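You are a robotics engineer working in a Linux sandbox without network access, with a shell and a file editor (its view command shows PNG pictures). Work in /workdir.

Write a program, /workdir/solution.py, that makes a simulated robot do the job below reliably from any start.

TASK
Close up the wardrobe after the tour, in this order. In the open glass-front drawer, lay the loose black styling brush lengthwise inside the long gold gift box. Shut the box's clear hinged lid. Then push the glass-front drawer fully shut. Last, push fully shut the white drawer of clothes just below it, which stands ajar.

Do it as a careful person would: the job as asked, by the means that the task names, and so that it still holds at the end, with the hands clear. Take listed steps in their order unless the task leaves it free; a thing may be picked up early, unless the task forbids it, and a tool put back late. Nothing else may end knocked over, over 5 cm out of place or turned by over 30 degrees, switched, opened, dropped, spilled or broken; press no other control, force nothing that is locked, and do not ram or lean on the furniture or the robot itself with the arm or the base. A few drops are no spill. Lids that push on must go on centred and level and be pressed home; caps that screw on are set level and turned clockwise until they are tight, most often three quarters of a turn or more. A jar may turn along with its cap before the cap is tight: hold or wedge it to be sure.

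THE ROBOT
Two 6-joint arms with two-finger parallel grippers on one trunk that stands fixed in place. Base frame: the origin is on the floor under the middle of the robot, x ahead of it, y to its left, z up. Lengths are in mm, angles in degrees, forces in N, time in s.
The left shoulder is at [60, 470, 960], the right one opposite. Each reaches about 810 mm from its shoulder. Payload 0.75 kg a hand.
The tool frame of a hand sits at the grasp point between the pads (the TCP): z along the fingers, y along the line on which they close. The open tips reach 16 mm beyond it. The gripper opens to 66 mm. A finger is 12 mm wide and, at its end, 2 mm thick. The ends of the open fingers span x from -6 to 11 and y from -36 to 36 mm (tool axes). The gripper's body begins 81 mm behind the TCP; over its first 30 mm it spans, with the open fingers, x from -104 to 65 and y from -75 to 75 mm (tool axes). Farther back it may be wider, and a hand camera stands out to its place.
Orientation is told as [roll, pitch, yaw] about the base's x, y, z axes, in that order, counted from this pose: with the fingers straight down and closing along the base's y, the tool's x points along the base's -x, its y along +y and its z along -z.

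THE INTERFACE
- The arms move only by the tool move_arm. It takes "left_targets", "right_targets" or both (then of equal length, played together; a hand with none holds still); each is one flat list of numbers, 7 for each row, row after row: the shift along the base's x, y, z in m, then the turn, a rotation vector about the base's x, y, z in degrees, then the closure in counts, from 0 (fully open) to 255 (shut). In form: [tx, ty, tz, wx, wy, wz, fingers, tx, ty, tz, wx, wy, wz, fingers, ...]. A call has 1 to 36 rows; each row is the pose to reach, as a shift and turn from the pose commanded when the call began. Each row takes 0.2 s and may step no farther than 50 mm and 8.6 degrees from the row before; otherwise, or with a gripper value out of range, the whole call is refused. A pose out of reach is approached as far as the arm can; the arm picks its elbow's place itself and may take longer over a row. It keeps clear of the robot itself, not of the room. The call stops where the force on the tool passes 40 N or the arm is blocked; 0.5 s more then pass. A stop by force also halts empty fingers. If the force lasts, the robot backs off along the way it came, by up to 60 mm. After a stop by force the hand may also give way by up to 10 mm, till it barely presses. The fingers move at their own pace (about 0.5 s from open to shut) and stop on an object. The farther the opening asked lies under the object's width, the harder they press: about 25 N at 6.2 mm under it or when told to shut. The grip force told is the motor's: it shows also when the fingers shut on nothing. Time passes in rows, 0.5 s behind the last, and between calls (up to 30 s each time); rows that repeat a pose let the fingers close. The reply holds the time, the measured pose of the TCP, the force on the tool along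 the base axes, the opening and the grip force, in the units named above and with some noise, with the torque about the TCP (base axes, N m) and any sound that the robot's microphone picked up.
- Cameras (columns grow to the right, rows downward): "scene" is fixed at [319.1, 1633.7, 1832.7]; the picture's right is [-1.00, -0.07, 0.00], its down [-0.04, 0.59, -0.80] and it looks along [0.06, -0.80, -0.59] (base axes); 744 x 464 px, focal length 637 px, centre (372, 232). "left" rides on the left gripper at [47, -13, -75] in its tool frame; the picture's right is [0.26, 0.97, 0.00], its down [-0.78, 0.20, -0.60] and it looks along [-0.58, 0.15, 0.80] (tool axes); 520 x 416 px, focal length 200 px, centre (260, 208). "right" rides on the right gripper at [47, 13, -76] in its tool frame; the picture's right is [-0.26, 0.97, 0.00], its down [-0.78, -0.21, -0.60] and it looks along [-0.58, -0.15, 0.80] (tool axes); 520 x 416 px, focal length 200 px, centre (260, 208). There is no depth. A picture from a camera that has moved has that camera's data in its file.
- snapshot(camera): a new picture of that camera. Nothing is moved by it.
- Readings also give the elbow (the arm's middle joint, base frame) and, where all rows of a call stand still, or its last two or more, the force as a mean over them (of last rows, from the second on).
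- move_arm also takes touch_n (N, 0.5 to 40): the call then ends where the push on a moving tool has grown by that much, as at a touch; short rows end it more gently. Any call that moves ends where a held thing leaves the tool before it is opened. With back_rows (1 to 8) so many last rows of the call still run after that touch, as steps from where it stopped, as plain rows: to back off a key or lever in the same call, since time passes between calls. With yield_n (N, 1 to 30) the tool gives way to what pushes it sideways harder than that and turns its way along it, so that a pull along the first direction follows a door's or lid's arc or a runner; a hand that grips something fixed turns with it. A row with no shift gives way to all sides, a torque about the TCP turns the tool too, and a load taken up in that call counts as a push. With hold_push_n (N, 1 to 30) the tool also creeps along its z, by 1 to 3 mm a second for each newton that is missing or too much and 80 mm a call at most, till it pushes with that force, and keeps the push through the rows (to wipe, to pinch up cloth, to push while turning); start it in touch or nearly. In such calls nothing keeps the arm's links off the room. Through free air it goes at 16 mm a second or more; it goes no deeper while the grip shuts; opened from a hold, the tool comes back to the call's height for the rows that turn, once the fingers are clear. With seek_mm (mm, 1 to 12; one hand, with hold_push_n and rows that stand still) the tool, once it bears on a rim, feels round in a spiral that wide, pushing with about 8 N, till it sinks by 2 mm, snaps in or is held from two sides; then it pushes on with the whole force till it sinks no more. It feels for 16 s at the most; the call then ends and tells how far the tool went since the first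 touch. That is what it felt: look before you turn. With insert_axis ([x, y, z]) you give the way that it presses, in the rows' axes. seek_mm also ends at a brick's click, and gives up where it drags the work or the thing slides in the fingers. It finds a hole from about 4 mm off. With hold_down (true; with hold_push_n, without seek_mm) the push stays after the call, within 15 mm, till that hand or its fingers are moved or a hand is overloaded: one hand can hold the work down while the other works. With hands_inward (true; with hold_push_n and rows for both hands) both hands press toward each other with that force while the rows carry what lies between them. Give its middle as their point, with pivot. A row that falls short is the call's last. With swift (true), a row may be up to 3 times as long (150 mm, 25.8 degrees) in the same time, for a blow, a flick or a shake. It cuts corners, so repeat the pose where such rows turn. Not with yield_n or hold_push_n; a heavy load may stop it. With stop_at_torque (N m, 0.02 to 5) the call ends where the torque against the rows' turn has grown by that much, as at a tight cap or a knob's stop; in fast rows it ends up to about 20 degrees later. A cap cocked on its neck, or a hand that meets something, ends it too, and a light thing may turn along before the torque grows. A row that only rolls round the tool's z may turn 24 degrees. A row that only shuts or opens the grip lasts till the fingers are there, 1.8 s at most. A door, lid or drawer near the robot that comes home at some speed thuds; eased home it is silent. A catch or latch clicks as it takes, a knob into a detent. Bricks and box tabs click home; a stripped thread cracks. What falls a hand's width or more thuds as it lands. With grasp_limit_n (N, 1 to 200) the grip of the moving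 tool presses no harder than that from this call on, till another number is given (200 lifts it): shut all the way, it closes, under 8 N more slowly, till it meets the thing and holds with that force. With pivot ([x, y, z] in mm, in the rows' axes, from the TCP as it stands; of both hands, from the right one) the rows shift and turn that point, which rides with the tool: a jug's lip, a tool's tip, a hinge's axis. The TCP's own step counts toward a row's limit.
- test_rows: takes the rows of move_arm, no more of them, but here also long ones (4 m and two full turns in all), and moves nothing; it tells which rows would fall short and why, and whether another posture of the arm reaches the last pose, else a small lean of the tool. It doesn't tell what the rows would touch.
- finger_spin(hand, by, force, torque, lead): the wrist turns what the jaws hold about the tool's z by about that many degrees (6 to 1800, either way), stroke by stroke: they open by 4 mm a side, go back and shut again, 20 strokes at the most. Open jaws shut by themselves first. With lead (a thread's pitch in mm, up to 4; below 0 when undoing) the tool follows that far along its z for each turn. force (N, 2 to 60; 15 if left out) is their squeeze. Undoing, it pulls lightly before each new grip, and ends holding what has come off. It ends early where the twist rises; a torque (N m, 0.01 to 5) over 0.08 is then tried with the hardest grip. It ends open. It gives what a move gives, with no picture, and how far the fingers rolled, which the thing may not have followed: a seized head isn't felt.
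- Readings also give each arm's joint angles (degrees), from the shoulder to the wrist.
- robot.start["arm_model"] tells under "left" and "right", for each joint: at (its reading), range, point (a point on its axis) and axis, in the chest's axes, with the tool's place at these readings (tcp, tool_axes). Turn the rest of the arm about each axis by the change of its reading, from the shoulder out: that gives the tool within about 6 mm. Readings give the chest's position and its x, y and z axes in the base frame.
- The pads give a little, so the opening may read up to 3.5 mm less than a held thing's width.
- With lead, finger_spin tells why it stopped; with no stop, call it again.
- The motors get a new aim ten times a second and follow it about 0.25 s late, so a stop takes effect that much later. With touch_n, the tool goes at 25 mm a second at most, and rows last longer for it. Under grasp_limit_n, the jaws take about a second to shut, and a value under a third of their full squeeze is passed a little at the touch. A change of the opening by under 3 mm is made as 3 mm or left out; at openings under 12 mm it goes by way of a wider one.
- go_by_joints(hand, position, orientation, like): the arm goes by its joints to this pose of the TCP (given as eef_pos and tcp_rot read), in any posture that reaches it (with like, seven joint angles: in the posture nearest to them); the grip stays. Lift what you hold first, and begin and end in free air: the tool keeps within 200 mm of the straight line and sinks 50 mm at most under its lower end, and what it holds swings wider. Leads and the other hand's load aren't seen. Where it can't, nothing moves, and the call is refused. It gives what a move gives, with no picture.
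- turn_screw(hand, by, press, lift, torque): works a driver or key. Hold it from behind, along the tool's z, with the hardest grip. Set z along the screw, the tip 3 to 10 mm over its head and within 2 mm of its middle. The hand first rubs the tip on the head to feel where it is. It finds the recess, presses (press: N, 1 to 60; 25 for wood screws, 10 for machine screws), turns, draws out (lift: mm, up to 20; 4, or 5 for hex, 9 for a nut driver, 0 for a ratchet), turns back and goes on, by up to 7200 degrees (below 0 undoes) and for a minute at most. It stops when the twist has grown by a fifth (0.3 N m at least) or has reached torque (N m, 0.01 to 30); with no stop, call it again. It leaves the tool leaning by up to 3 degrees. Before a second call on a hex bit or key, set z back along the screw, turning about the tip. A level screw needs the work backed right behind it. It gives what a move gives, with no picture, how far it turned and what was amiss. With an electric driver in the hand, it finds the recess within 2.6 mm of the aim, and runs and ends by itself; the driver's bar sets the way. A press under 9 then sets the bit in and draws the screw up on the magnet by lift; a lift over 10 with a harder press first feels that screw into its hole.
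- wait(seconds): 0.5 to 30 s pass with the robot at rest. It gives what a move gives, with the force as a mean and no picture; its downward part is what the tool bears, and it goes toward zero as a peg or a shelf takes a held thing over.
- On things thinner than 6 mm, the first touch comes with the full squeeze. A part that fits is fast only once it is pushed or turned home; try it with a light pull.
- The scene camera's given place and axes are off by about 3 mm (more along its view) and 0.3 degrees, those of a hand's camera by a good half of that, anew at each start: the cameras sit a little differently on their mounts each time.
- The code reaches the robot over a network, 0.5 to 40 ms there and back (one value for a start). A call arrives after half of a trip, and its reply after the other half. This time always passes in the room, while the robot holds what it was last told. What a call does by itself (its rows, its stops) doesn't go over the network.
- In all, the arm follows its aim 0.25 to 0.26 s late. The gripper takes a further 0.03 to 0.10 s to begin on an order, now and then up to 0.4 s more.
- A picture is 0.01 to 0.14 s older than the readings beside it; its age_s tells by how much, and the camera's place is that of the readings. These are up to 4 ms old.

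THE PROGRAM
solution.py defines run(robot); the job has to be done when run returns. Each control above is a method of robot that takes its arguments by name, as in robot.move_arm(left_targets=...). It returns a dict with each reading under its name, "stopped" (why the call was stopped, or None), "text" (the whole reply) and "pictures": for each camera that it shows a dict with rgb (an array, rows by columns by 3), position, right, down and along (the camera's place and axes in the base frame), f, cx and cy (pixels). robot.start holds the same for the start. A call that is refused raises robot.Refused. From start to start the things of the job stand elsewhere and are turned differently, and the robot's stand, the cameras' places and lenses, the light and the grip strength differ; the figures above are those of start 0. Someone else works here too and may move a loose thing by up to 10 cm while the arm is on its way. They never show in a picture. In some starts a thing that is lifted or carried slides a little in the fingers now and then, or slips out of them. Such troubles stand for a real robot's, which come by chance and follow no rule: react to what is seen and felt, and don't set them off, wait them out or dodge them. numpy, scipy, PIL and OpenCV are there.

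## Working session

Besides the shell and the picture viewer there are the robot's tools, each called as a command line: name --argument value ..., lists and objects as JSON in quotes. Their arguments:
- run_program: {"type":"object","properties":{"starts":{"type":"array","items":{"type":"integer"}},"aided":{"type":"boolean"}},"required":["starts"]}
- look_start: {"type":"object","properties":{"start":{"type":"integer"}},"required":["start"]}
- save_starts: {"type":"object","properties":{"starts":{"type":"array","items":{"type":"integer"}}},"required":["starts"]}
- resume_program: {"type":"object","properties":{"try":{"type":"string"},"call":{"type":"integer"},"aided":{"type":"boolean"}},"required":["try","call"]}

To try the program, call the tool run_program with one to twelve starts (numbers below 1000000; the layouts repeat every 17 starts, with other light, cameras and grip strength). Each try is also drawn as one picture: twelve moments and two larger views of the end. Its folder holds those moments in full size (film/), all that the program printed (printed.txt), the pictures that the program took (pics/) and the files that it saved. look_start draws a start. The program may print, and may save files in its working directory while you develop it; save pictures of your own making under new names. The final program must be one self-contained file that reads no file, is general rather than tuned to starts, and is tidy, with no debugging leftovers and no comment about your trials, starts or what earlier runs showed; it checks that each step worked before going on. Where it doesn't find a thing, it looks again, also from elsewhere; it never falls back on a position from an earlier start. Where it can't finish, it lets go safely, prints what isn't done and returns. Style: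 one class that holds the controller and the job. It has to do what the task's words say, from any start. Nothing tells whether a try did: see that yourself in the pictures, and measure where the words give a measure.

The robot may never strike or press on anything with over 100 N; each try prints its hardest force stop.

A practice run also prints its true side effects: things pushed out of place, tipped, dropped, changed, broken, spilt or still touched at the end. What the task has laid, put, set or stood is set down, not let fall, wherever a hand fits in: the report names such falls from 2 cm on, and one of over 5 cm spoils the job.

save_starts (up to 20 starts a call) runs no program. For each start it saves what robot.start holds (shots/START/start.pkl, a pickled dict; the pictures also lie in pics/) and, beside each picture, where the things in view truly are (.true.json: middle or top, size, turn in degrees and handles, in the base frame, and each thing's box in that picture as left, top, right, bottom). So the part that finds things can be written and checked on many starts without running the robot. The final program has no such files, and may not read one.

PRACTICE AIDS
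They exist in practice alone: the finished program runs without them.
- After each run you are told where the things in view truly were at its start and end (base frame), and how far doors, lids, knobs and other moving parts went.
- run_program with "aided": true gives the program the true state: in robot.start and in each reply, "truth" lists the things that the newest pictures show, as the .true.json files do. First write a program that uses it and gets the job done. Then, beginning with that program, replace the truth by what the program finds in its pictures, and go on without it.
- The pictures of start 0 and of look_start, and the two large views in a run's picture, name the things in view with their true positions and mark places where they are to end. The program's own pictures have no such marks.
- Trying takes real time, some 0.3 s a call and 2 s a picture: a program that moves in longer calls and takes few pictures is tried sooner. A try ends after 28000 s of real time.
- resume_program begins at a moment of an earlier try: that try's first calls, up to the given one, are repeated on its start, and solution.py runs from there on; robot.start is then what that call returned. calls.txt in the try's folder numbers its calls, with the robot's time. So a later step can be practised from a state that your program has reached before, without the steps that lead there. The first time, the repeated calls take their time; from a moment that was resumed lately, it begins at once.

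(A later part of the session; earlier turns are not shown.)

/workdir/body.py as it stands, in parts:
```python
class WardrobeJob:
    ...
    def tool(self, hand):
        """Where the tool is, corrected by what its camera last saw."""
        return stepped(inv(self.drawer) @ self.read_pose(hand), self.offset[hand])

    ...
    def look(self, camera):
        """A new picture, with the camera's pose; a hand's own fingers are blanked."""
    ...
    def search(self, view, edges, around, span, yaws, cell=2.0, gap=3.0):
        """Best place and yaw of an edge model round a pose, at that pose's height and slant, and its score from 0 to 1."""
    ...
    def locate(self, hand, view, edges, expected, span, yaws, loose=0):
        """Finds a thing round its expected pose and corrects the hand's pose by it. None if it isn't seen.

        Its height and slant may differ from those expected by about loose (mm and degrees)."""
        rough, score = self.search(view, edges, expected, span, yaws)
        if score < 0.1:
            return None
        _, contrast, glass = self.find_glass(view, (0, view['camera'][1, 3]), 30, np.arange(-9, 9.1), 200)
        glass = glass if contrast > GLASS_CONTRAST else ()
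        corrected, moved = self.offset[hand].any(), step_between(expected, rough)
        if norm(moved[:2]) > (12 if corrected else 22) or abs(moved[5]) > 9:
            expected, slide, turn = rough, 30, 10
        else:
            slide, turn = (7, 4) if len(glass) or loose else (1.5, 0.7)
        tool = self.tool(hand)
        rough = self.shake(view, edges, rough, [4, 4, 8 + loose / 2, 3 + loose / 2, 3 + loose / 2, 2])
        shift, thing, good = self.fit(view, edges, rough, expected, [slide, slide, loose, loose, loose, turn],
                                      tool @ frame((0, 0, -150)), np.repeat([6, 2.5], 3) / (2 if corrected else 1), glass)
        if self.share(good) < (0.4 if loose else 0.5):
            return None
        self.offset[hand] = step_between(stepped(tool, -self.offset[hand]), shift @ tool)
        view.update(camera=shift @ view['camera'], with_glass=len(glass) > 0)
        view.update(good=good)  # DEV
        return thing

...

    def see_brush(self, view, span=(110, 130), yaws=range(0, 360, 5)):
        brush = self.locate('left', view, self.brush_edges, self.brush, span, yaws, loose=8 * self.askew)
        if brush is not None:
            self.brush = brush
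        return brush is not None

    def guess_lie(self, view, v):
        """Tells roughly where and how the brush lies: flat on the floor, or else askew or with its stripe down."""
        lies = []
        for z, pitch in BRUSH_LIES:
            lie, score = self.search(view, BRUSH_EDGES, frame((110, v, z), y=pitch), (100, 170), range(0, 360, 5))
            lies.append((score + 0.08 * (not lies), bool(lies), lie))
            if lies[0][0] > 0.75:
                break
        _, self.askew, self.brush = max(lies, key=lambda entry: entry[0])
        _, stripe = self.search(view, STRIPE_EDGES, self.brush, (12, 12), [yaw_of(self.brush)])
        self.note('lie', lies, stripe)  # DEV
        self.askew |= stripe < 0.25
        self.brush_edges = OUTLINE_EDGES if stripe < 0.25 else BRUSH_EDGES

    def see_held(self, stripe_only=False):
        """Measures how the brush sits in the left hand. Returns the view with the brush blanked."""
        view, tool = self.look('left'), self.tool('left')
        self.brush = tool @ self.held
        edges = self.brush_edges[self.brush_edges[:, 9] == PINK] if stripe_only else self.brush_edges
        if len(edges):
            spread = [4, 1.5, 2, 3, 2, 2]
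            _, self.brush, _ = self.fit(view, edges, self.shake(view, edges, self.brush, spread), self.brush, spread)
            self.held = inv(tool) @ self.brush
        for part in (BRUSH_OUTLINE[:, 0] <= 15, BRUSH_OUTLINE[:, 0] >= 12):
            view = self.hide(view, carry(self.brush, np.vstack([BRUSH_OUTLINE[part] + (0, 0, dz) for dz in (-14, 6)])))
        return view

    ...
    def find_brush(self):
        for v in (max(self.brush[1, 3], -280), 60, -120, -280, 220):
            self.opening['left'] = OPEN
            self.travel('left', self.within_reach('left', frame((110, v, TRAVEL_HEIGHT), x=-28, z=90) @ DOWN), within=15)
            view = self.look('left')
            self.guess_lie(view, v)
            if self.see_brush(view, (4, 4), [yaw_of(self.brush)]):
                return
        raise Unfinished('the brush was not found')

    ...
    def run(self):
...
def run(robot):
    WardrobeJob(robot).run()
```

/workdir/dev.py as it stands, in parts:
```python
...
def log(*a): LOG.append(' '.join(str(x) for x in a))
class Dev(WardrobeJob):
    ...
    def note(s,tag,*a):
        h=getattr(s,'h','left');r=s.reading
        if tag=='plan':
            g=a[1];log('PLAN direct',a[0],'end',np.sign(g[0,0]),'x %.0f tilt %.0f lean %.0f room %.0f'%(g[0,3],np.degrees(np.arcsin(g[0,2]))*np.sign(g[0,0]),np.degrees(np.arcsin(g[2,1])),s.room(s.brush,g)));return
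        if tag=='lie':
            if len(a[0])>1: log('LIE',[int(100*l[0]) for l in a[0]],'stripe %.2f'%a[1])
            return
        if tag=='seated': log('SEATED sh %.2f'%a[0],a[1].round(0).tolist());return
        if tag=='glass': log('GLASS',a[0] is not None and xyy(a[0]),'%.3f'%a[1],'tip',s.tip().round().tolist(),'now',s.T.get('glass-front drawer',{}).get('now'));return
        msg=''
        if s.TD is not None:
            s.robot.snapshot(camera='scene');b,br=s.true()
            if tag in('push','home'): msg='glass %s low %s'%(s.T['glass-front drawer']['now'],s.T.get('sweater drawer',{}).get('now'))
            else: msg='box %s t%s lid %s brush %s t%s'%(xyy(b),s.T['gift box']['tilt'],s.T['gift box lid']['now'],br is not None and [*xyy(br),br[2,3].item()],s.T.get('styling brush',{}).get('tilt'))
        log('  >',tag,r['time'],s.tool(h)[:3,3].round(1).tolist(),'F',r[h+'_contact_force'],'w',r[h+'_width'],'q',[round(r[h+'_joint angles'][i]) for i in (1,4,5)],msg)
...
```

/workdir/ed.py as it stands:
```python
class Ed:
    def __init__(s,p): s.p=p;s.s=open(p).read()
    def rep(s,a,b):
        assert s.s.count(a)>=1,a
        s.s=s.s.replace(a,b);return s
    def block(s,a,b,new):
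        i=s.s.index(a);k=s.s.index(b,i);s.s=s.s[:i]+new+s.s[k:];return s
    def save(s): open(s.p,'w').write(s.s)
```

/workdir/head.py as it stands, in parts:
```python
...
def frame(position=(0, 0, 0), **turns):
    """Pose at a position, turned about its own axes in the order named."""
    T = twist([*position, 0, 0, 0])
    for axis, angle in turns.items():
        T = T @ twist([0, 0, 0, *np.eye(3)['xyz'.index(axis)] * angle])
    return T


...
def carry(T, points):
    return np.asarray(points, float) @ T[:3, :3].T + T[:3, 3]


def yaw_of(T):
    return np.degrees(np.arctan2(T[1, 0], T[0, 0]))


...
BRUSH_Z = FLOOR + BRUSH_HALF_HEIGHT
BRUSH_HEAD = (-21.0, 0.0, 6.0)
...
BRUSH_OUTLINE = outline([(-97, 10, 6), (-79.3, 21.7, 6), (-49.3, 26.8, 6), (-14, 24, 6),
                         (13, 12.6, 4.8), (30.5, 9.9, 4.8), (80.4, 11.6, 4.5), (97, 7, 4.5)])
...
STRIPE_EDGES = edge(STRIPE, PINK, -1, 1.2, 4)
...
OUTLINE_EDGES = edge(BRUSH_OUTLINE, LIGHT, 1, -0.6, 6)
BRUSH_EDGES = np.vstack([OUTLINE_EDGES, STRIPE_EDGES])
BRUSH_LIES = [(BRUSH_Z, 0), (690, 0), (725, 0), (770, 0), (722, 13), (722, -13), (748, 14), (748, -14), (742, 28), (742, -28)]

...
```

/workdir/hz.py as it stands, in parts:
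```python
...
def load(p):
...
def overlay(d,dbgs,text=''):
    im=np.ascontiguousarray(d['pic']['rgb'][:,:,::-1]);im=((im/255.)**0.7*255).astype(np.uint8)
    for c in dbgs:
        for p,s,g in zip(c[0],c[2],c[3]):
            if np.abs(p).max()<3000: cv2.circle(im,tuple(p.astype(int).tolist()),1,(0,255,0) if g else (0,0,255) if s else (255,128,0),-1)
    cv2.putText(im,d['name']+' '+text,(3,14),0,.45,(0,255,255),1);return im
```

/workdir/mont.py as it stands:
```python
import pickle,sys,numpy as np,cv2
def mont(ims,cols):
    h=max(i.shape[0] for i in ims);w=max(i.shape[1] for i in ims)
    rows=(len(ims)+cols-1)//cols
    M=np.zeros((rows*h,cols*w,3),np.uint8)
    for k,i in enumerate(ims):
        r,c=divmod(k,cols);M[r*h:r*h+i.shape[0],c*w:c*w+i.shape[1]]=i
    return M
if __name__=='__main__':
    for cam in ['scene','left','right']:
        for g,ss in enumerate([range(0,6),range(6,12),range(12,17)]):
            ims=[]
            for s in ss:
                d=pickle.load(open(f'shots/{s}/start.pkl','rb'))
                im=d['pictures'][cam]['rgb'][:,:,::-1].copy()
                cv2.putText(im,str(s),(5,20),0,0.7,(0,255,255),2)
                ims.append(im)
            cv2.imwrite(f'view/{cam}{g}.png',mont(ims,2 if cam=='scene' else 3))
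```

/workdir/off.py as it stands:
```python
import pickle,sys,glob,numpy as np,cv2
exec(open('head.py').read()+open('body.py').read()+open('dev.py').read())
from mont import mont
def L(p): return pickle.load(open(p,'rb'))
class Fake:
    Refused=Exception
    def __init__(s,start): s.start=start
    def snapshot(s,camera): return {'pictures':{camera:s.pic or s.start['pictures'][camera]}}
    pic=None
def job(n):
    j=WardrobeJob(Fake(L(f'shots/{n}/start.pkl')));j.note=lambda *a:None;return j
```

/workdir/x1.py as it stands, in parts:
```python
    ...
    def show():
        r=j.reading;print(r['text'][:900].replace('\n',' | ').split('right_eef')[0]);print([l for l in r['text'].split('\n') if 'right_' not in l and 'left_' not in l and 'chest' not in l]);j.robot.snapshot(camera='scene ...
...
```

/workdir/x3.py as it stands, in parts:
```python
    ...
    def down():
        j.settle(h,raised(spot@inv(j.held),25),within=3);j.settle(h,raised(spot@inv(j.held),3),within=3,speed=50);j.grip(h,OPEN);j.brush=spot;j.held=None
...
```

View /workdir/v.png

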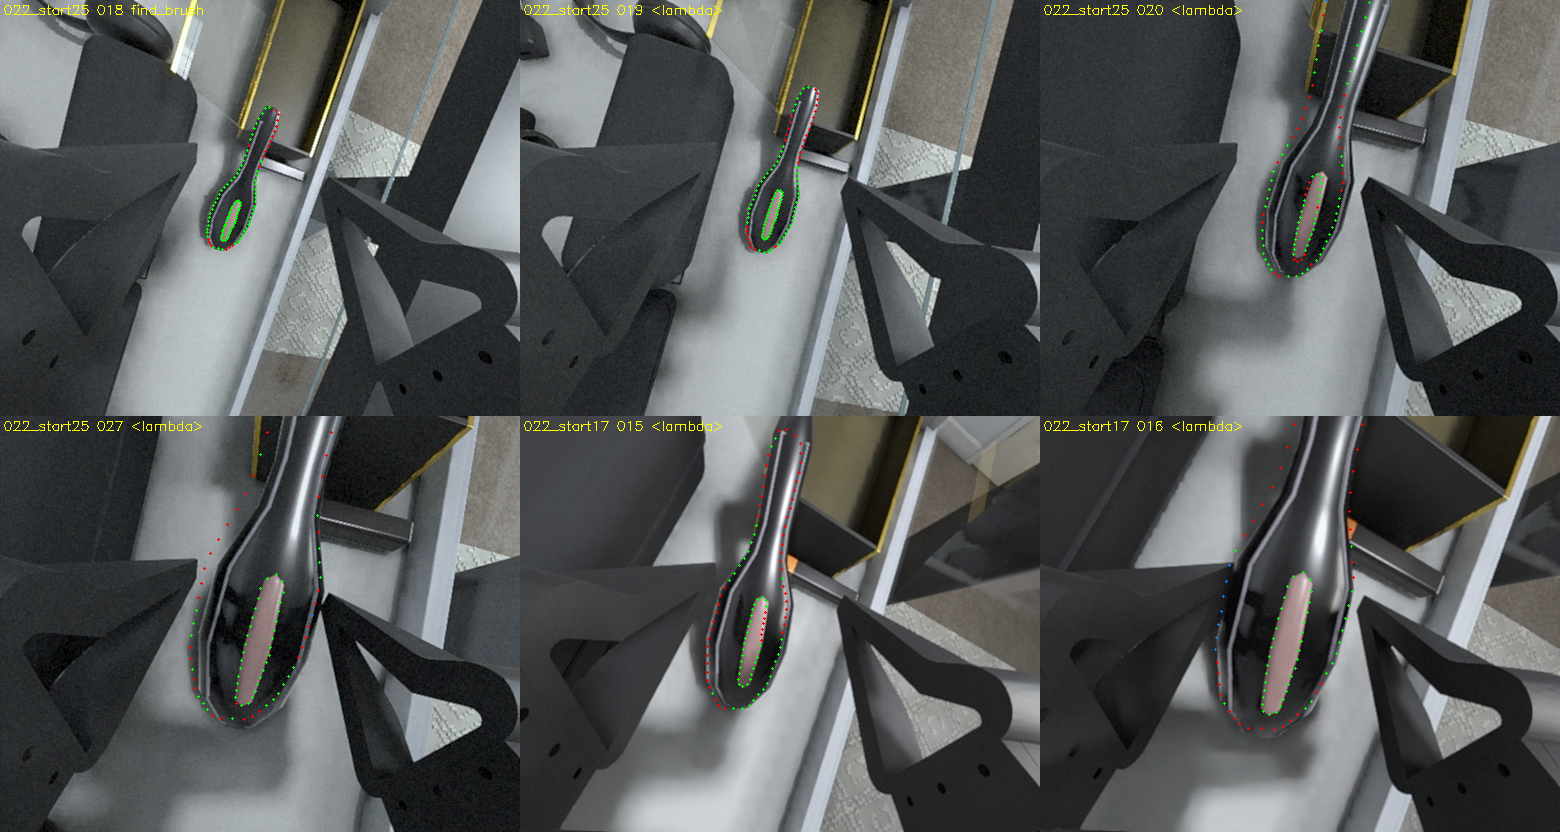

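```bash
cd /workdir && python - <<'E'
from ed import Ed
e=Ed('body.py')
e.rep("[4, 4, 8 + loose / 2, 3 + loose / 2, 3 + loose / 2, 2])","[4, 4, 8 + loose / 2, 3, 3 + loose / 2, 2])")
e.rep("[slide, slide, loose, loose, loose, turn]","[slide, slide, loose, 0, loose, turn]")
e.rep("            lies.append((score + 0.08 * (not lies), bool(lies), lie))\n","            if not lies:\n                score += 0.08 if carry(lie, BRUSH_OUTLINE)[:, 1].min() > self.box[1, 3] + 95 else -0.15\n            lies.append((score, bool(lies), lie))\n")
e.save()
E
cat > ev8.py <<'E'
from hz import *
def seq(run,ns,show=None):
    j=None;out=[]
    for k,n in enumerate(ns):
        keep=j and (j.brush,dict(j.offset),j.askew,j.brush_edges)
        j,d=load('runs/%s/p%03d.pkl'%(run,n));j.note=lambda *a:None
        if keep:
            j.brush,off,j.askew,j.brush_edges=keep
            if j.offset['left'].any(): j.offset=off
        v=j.look('left')
        if k==0:
            j.guess_lie(v,j.tool('left')[1,3]);ok=j.see_brush(v,(4,4),[yaw_of(j.brush)])
        else: ok=j.see_brush(v)
        b=j.brush;g=v['dbg'][3]
        out.append('%s %4.0f %4.0f %3.0f y%3.0f p%3.0f sh%.2f'%('A' if j.askew else 'f',*(carry(b,BRUSH_HEAD)-carry(d['brush'],BRUSH_HEAD))[:2],b[2,3]-d['brush'][2,3],yaw_of(inv(d['brush'])@b),-np.degrees(np.arcsin(b[2,0])),g.sum()/v['dbg'][2].sum()) if ok else 'FAIL')
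        if show is not None: show.append(overlay(d,[v['dbg']]))
    print(run[-7:],ns[0],'t%d'%d['T']['styling brush']['tilt'],' | '.join(out),j.offset['left'].round())
if __name__=='__main__':
    ims=[]
    for r,ns in (('022_start25',(14,15,16,17)),('022_start25',(18,19,20)),('022_start25',(24,25,26,27)),('022_start25',(28,29,30,31)),('022_start17',(13,14,15,16)),('022_start17',(20,21,22,23)),('022_start17',(27,28,29,30)),('022_start27',(31,32,33,34))): seq(r,ns,ims)
    pickle.dump(ims,open('ims.pk','wb'))
E
python ev8.py; cat si.py
```

```text
start25 14 t19 A   -2   14  -3 y -4 p-14 sh0.85 | A   -6   12  -6 y -6 p-14 sh0.81 | A  -13    8  -8 y -7 p-15 sh0.85 | A  -15    5  -6 y -7 p-14 sh0.80 [-2.  7. -0.  2.  3.  0.]
start25 18 t19 A   -3   10  -5 y -3 p-14 sh0.82 | A   -8   10  -9 y -4 p-15 sh0.76 | A  -16    6  -7 y -5 p-15 sh0.72 [2. 3. 2. 1. 2. 2.]
start25 24 t19 A   -4   12  -5 y -3 p-15 sh0.81 | A   -8   12  -8 y -5 p-15 sh0.76 | A  -16    6  -9 y -5 p-14 sh0.70 | A  -18    3  -7 y -5 p-14 sh0.64 [2. 5. 0. 2. 2. 2.]
start25 28 t19 A    1   12   3 y -4 p-16 sh0.83 | A   -3    9  -6 y -6 p-15 sh0.74 | A  -11    6  -4 y -6 p-16 sh0.78 | A  -13    3  -3 y -7 p-15 sh0.81 [3. 5. 3. 1. 2. 1.]
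start17 13 t20 A   -7   12  -6 y  0 p-17 sh0.82 | A   -9    9  -3 y -1 p-18 sh0.73 | A   -4    7  -4 y -1 p-19 sh0.80 | A   -3    7   3 y  0 p-23 sh0.60 [-1.  5. -4.  2. -1. -1.]
start17 20 t23 A   -8   10  -8 y  0 p-22 sh0.74 | A   -9    9  -7 y  1 p-21 sh0.74 | A   -5    6  -5 y  0 p-21 sh0.73 | A   -2    6  -3 y  0 p-22 sh0.72 [ 2.  4. -3.  1. -1.  0.]
start17 27 t1 f   -5    7  -1 y  4 p -0 sh0.74 | f   -3    9  -1 y  1 p -0 sh0.84 | f   -3    9  -1 y  1 p -0 sh0.87 | f   -3    8  -1 y  1 p -0 sh0.85 [-5. -0. -2. -0.  0.  0.]
start27 31 t3 f   -2   10   1 y -2 p -0 sh0.91 | f   -2    9   1 y -4 p -0 sh0.92 | f    1    1   1 y -4 p -0 sh0.85 | f    1    0   1 y -4 p -0 sh0.70 [ 0. 13. -3.  5. -2. -0.]
import pickle,sys,cv2
from mont import mont
ims=pickle.load(open('ims.pk','rb'));a=sys.argv[1:];sc=float(a.pop(0));cols=int(a.pop(0))
sel=[ims[int(i)] for i in a] if a else ims
cv2.imwrite('v.png',cv2.resize(mont(sel,cols),None,fx=sc,fy=sc,interpolation=cv2.INTER_AREA if sc<1 else cv2.INTER_CUBIC))
```

```bash
cd /workdir && python - <<'E'
from ed import Ed
e=Ed('body.py')
e.block("    def see_brush(self","    def see_held",'''    def see_brush(self, view, span=(110, 130), turn=30):
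        yaws = yaw_of(self.brush) + np.arange(-turn, turn + 1, 3)
        brush = self.locate('left', view, self.brush_edges, self.brush, span, yaws, loose=8 * self.askew)
        if brush is not None:
            self.brush = brush
        return brush is not None

    def spot_brush(self, view, v):
        """Looks for the brush round v: flat on the floor, or else askew or with its stripe down."""
        def lie(z, pitch):
            return self.search(view, BRUSH_EDGES, frame((110, v, z), y=pitch), (100, 170), range(0, 360, 5))

        self.brush, score = lie(BRUSH_Z, 0)
        score += 0.08 if carry(self.brush, BRUSH_OUTLINE)[:, 1].min() > self.box[1, 3] + 95 else -0.15
        self.askew = False
        if score < 0.75:
            other, other_score = max((lie(*way) for way in ASKEW), key=lambda found: found[1])
            self.note('lie', score, other_score)  # DEV
            if other_score > score:
                self.brush, self.askew = other, True
        striped = self.search(view, STRIPE_EDGES, self.brush, (12, 12), [yaw_of(self.brush)])[1] > 0.25
        self.askew |= not striped
        self.brush_edges = BRUSH_EDGES if striped else OUTLINE_EDGES
        seen = self.see_brush(view, (4, 4), 3)
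        if striped and self.askew:
            self.brush_edges = STRIPE_EDGES
        return seen

''')
e.rep('''            view = self.look('left')
            self.guess_lie(view, v)
            if self.see_brush(view, (4, 4), [yaw_of(self.brush)]):
''','''            if self.spot_brush(self.look('left'), v):
''')
e.save()
d=Ed('dev.py');d.block("        if tag=='lie'","        if tag=='seated'","        if tag=='lie': log('LIE %.2f %.2f'%a);return\n");d.save()
v=Ed('ev8.py');v.rep("j.guess_lie(v,j.tool('left')[1,3]);ok=j.see_brush(v,(4,4),[yaw_of(j.brush)])","ok=j.spot_brush(v,j.tool('left')[1,3])").rep("('022_start27',(31,32,33,34)))","('022_start27',(31,32,33,34)),('013_start32',(14,15,16)),('013_start32',(17,)))").save()
E
python ev8.py; python si.py 0.8 4 3 10 18 31 32 33 34
```

```text
Traceback (most recent call last):
  File "/workdir/ev8.py", line 20, in <module>
    for r,ns in (('022_start25',(14,15,16,17)),('022_start25',(18,19,20)),('022_start25',(24,25,26,27)),('022_start25',(28,29,30,31)),('022_start17',(13,14,15,16)),('022_start17',(20,21,22,23)),('022_start17',(27,28,29,30)),('022_start27',(31,32,33,34)),('013_start32',(14,15,16)),('013_start32',(17,))): seq(r,ns,ims)
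                                                                                                                                                                                                                                                                                                                 ~~~^^^^^^^^^^
  File "/workdir/ev8.py", line 12, in seq
    ok=j.spot_brush(v,j.tool('left')[1,3])
  File "<string>", line 590, in spot_brush
NameError: name 'ASKEW' is not defined
Traceback (most recent call last):
  File "/workdir/si.py", line 4, in <module>
    sel=[ims[int(i)] for i in a] if a else ims
         ~~~^^^^^^^^
IndexError: list index out of range
```

View /workdir/v.png

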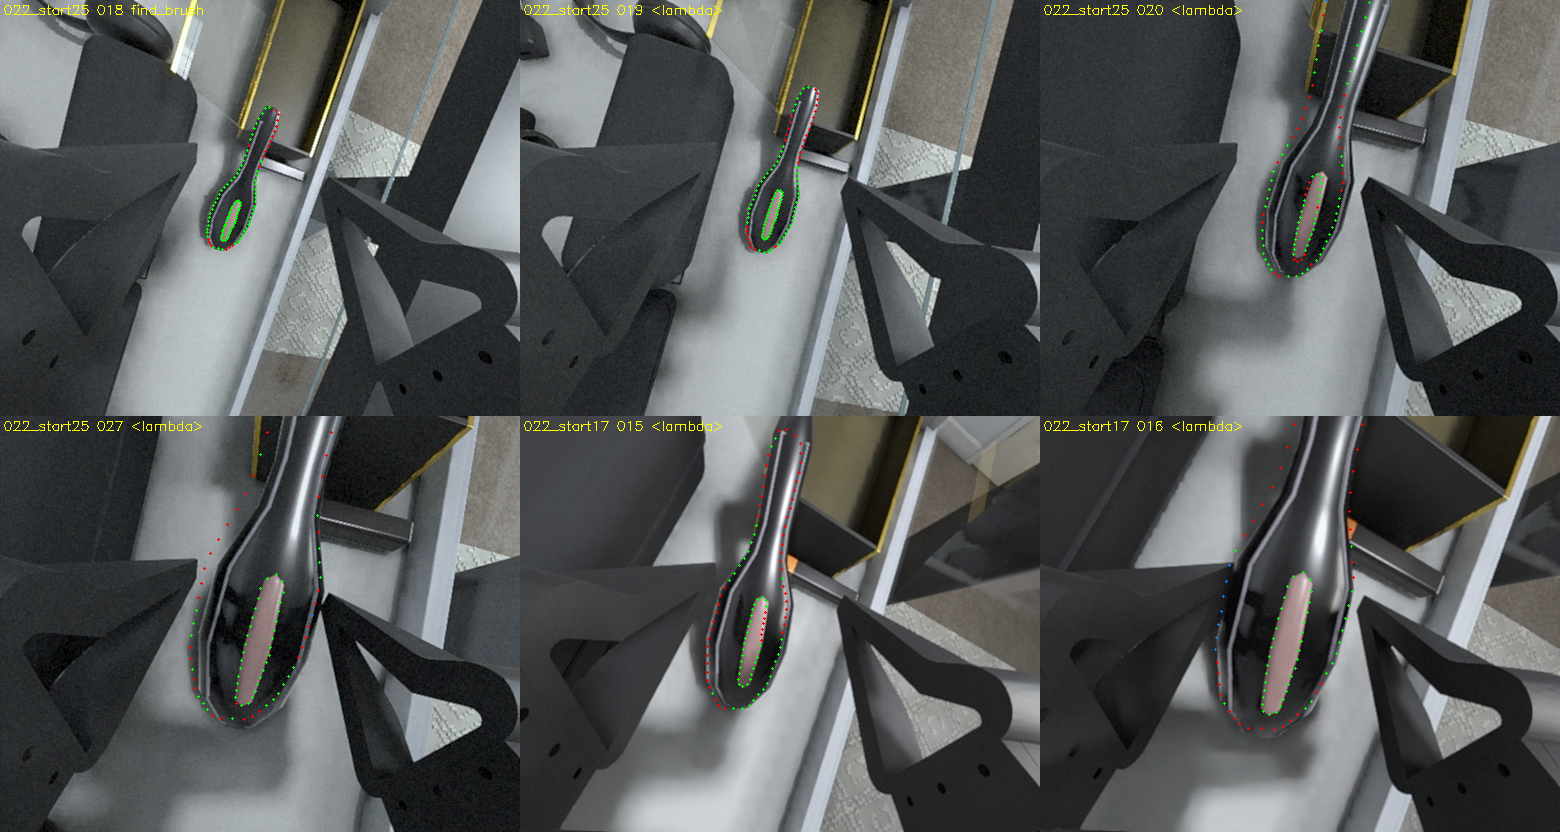

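```bash
cd /workdir && sed -i 's/^BRUSH_LIES = \[(BRUSH_Z, 0), /ASKEW = [/' head.py && sed -i 's/(722, 13), (722, -13)/(727, 17), (727, -17)/' head.py && python ev8.py 2>&1 | tail -12 | cut -c1-200 && python si.py 0.75 4 3 10 32 33
```

```text
start25 14 t19 A   -1   12  -0 y -3 p-15 sh0.86 | A   -0   11   2 y -6 p-17 sh1.00 | A   -6    6  -1 y -7 p-19 sh1.00 | A   -9    3  -4 y -7 p-16 sh0.97 [ 5.  6. -2.  2. -1.  2.]
start25 18 t19 A   -2   10  -3 y -3 p-15 sh0.83 | A   -7   10  -2 y -4 p-16 sh1.00 | A  -18    3  -1 y -6 p-18 sh1.00 [-1.  1.  3.  0.  1.  2.]
start25 24 t19 A   -3   12  -3 y -3 p-16 sh0.84 | A   -7   12  -1 y -5 p-16 sh1.00 | A  -17    4   0 y -6 p-19 sh1.00 | A  -20    1   1 y -5 p-19 sh1.00 [0. 3. 2. 1. 1. 2.]
start25 28 t19 A    1   12   3 y -4 p-16 sh0.83 | A    0   11   3 y -6 p-19 sh1.00 | A   -9    4   3 y -7 p-21 sh1.00 | A  -13    1  -0 y -7 p-18 sh1.00 [ 4.  4. -1.  1. -0.  1.]
start17 13 t20 A   -7   11  -4 y  0 p-17 sh0.82 | A   -9    9   1 y -0 p-19 sh1.00 | A   -6    8   5 y  0 p-25 sh1.00 | A   -4    7   5 y  1 p-26 sh1.00 [-2.  5. -5.  2. -0. -1.]
start17 20 t23 A   -7    9  -7 y  0 p-22 sh0.74 | A   -9    9  -2 y  1 p-22 sh1.00 | A   -7    7   4 y  0 p-26 sh1.00 | A   -5    7   5 y  0 p-28 sh1.00 [-2.  4. -5.  2.  0. -0.]
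start17 27 t1 f   -5    7  -1 y  4 p -0 sh0.74 | f   -3    9  -1 y  1 p -0 sh0.84 | f   -3    9  -1 y  1 p -0 sh0.87 | f   -3    8  -1 y  1 p -0 sh0.86 [-5.  0. -2. -0.  1.  0.]
start27 31 t3 f   -2   10   1 y -2 p -0 sh0.91 | f   -2    9   1 y -4 p -0 sh0.92 | f    1    1   1 y -4 p -0 sh0.85 | f    1    0   1 y -4 p -0 sh0.70 [ 0. 13. -3.  5. -2. -0.]
start32 14 t174 A   15   -5  18 y  1 p  7 sh0.94 | A    9   -5  10 y  3 p -3 sh0.91 | FAIL [ 3.  2.  5.  0. -1. -1.]
start32 17 t174 A    1  -12   4 y  3 p -0 sh0.74 [-1. -1.  2. -1. -0. -0.]
```

```bash
cd /workdir && sed -i 's/slide, turn = (7, 4) if len(glass) or loose else (1.5, 0.7)/slide, turn = (7, 4) if len(glass) else (1.5 + loose \/ 8, 0.7)/' body.py && python si.py 1 3 31 32 33
```

```text
(no output)
```

View /workdir/v.png

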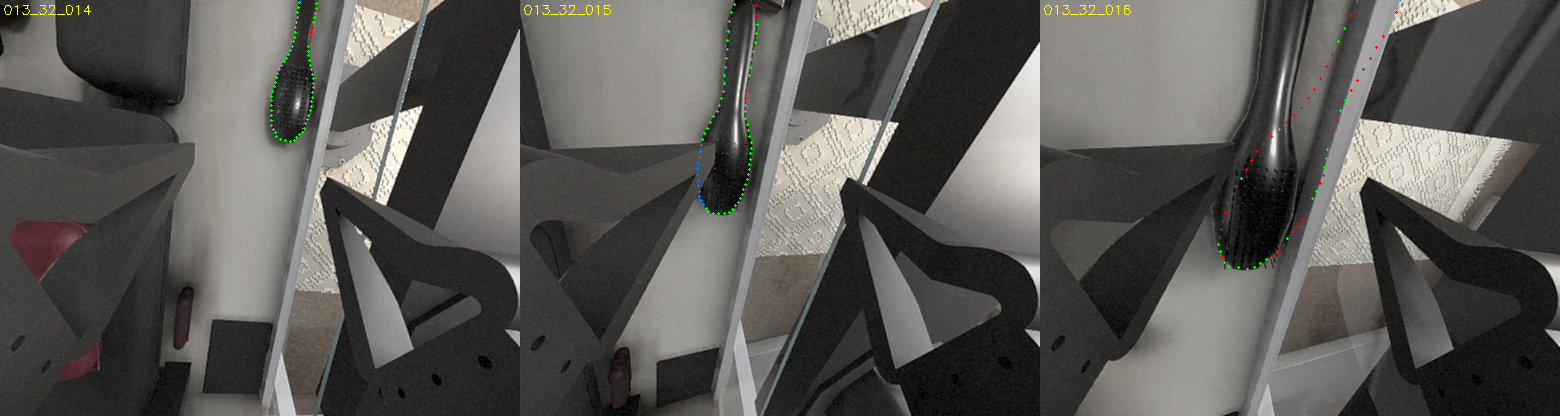

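```bash
cd /workdir && ls && cat mk.sh && cat head.py
```

```text
an1.py
ba.py
ba_box.py
ba_brush.py
body.py
body_v1.py
body_v2.py
body_v3a.py
body_v3b.py
dev.py
ed.py
ev1.py
ev2.py
ev3.py
ev4.py
ev5.py
ev6.py
ev7.py
ev8.py
exp1.py
exp2.py
exp3.py
exp4.py
exp5.py
exp6.py
exp7.py
f1.py
f2.py
f3.py
fr.py
geo.py
head.py
head_v1.py
head_v2.py
head_v3b.py
hz.py
ims.pk
kin.py
lay.py
lg.sh
lib0.py
lib1.py
mk.sh
mont.py
o1.txt
o2.txt
off.py
pics
pv.py
runs
shots
si.py
sm.sh
solution.py
start0
summ.py
t1.py
t2.py
t3.py
t4.py
tv.py
v.png
view
vis.py
vw.py
x1.py
x2.py
x3.py
x4.py
zoom.py
cat head.py body.py dev.py $1 > solution.py
"""Lays the styling brush in the gift box, shuts the box's lid and pushes both drawers home.

Poses are 4 x 4 matrices in mm. Unless named otherwise they are given in the drawer's frame: x (u) points into
the wardrobe from the glass front, y (v) runs along the glass to the left, z is the height over the room's floor.
"""
import contextlib
import itertools

import cv2
import numpy as np
from numpy.linalg import inv, norm


def twist(values):
    """Pose from a shift and a rotation vector in degrees."""
    T = np.eye(4)
    T[:3, 3] = values[:3]
    T[:3, :3] = cv2.Rodrigues(np.radians(np.array(values[3:], float)))[0]
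    return T


def frame(position=(0, 0, 0), **turns):
    """Pose at a position, turned about its own axes in the order named."""
    T = twist([*position, 0, 0, 0])
    for axis, angle in turns.items():
        T = T @ twist([0, 0, 0, *np.eye(3)['xyz'.index(axis)] * angle])
    return T


def rotvec(T):
    return np.degrees(cv2.Rodrigues(np.ascontiguousarray(T[:3, :3]))[0].ravel())


def step_between(a, b):
    """Shift and rotation vector, in the outer axes, that take pose a to pose b."""
    return np.r_[b[:3, 3] - a[:3, 3], rotvec(b[:3, :3] @ a[:3, :3].T)]


def stepped(T, step):
    moved = twist([0, 0, 0, *step[3:]]) @ T
    moved[:3, 3] = T[:3, 3] + step[:3]
    return moved


def raised(T, by):
    return frame((0, 0, by)) @ T


def at_height(T, z):
    return raised(T, z - T[2, 3])


def carry(T, points):
    return np.asarray(points, float) @ T[:3, :3].T + T[:3, 3]


def yaw_of(T):
    return np.degrees(np.arctan2(T[1, 0], T[0, 0]))


def outline(stations):
    """Closed outline from one of its two mirrored halves."""
    half = np.array(stations, float)
    return np.vstack([half * (1, -1, 1), half[::-1], half[:1] * (1, -1, 1)])


def edge(corners, channel, side, bleed, spacing=8.0, weight=1.0):
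    """Samples along a polyline: point, tangent, way to the side where the channel is high, channel, weight,
    and by how many pixels that side bleeds over the edge in a picture."""
    rows = []
    for a, b in zip(np.array(corners[:-1], float), np.array(corners[1:], float)):
        count = max(1, round(norm(b - a) / spacing))
        tangent = (b - a) / norm(b - a)
        high = side * np.cross(tangent, (0, 0, 1))
        rows += [[*(a + (b - a) * (i + 0.5) / count), *tangent, *high, channel, weight, bleed] for i in range(count)]
    return np.array(rows)


# Picture channels.
LIGHT, GOLD, PINK, TEAL = range(4)

# The wardrobe.
FLOOR = 686.0
GLASS_TOP = 838.0
GLASS_CONTRAST = 0.02
CABINET = 362.0
LOW_DRAWER_AJAR = 90.0
BOX_CORNER_V = -334.0
FAR = 2000.0
WALLS = [0, 3, 4]
OBSTACLES = np.array([
    [(-FAR, -FAR, 0), (3, FAR, GLASS_TOP)],
    [(0, -FAR, 0), (14, FAR, 722)],
    [(0, -FAR, 0), (FAR, FAR, FLOOR - 10)],
    [(CABINET, -FAR, 0), (FAR, FAR, FAR)],
    [(0, -FAR, 0), (FAR, -450, 812)],
    [(188, -FAR, 0), (FAR, 0, 772)],
    [(188, 0, 0), (FAR, FAR, 762)],
    [(225, 100, 0), (FAR, FAR, 803)],
    [(140, 225, 0), (FAR, FAR, 732)],
    [(0, 355, 0), (FAR, FAR, 772)]])

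# The box: origin in the middle of its rim, x toward the hinge.
RIM = 748.0
BOX_FLOOR = -42.0
HINGE = np.array([47.0, 0.0, 1.0])
LID = 94.0
LID_OPEN = 130.0
BOX_ROOM_U = 95.0
BOX_BLOCKS = np.array([
    [(-53, -112, -FAR), (-45, 112, -4)],
    [(45, -112, -FAR), (53, 112, -4)],
    [(-53, -114, -FAR), (53, -105, -4)],
    [(-53, 105, -FAR), (53, 114, -4)],
    [(60, -112, -FAR), (110, 112, 35)],
    [(85, -112, -FAR), (110, 112, 75)]])
BOX_EDGES = np.vstack(
    [edge([(43.3 * s, -105 * s, 0), (43.3 * s, 105 * s, 0)], GOLD, 1, 0.6) for s in (-1, 1)]
    + [edge([(40 * s, 106.7 * s, 0), (-40 * s, 106.7 * s, 0)], LIGHT, 1, 0.7, 10, 0.5) for s in (-1, 1)]
    + [edge([(a + s, 108.6 * s, 0), (a - s, 108.6 * s, 0)], GOLD, -1, 0.6, weight=3) for a in (-45.5, 46) for s in (-1, 1)])

# The brush: origin in its middle, x from the head to the handle.
BRUSH_HALF_HEIGHT = 19.0
BRUSH_Z = FLOOR + BRUSH_HALF_HEIGHT
BRUSH_HEAD = (-21.0, 0.0, 6.0)
BRUSH_NECK = (22.0, 0.0, 5.0)
CARRY = 22.0
BRUSH_OUTLINE = outline([(-97, 10, 6), (-79.3, 21.7, 6), (-49.3, 26.8, 6), (-14, 24, 6),
                         (13, 12.6, 4.8), (30.5, 9.9, 4.8), (80.4, 11.6, 4.5), (97, 7, 4.5)])
STRIPE = outline([(-74.3, 1.5, 17.6), (-71, 3.8, 17.6), (-46, 5.5, 19), (-15.8, 4.1, 17.8), (-12.2, 1.5, 17.8)])
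STRIPE_EDGES = edge(STRIPE, PINK, -1, 1.2, 4)
STRIPE_EDGES[:, 10] += 3 * np.abs(STRIPE_EDGES[:, 6])
OUTLINE_EDGES = edge(BRUSH_OUTLINE, LIGHT, 1, -0.6, 6)
BRUSH_EDGES = np.vstack([OUTLINE_EDGES, STRIPE_EDGES])
ASKEW = [(690, 0), (725, 0), (770, 0), (727, 17), (727, -17), (748, 14), (748, -14), (742, 28), (742, -28)]

# The hand, in its tool frame.
DOWN = frame(y=180)
OPEN = 66.0
EMPTY = 14.0
WRIST = 200.0
FINGER = np.array([(x, y, z) for z, thick, xs in ((16, 2, (-3, 7)), (-7, 11, (-12, 10)), (-30, 20, (-22, 14)),
                                                  (-52, 24, (-31, 24)), (-81, 24, (-31, 24)))
                   for x in xs for y in (0, thick)], float)
BODY = np.array(
    [(x, y, z) for x in (-27, 22) for y in range(-75, 76, 15) for z in (-81, -94, -107)]
    + [(x, y, z) for x, z in ((47, -71), (65, -81), (57, -95)) for y in (-28, 0, 28)]
    + [(x, y, z) for x, z in ((-50, -84), (-75, -87), (-102, -90), (-111, -114), (-90, -135)) for y in (-21, 21)]
    + [(x, y, z) for x in (-35, 35) for y in (-35, 35) for z in (-140, -170, -200)], float)

# The arm.
JOINTS = [0, 1, 3, 4, 5, 6]
JOINT_FRICTION = np.array([0.17, 0.95, 0.52, 0.23, 0.27, 0.17])
JOINT_MARGIN = np.array([10, 3, 8, 20, 6, 8])
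MAX_STRETCH = 568.0
MIN_WRIST_BEND = 16.0
TRAVEL_HEIGHT = 890.0
SIDE = {'left': 1, 'right': -1}
LOOKOUT = frame((235, 0, 1000), y=10) @ DOWN
REST = {'left': frame((290, 430, 1020)) @ DOWN, 'right': frame((270, -400, 1020)) @ DOWN}


class Unfinished(Exception):
    """A step of the job could not be done."""


class Slipped(Exception):
    """The brush is no longer between the fingers."""
```

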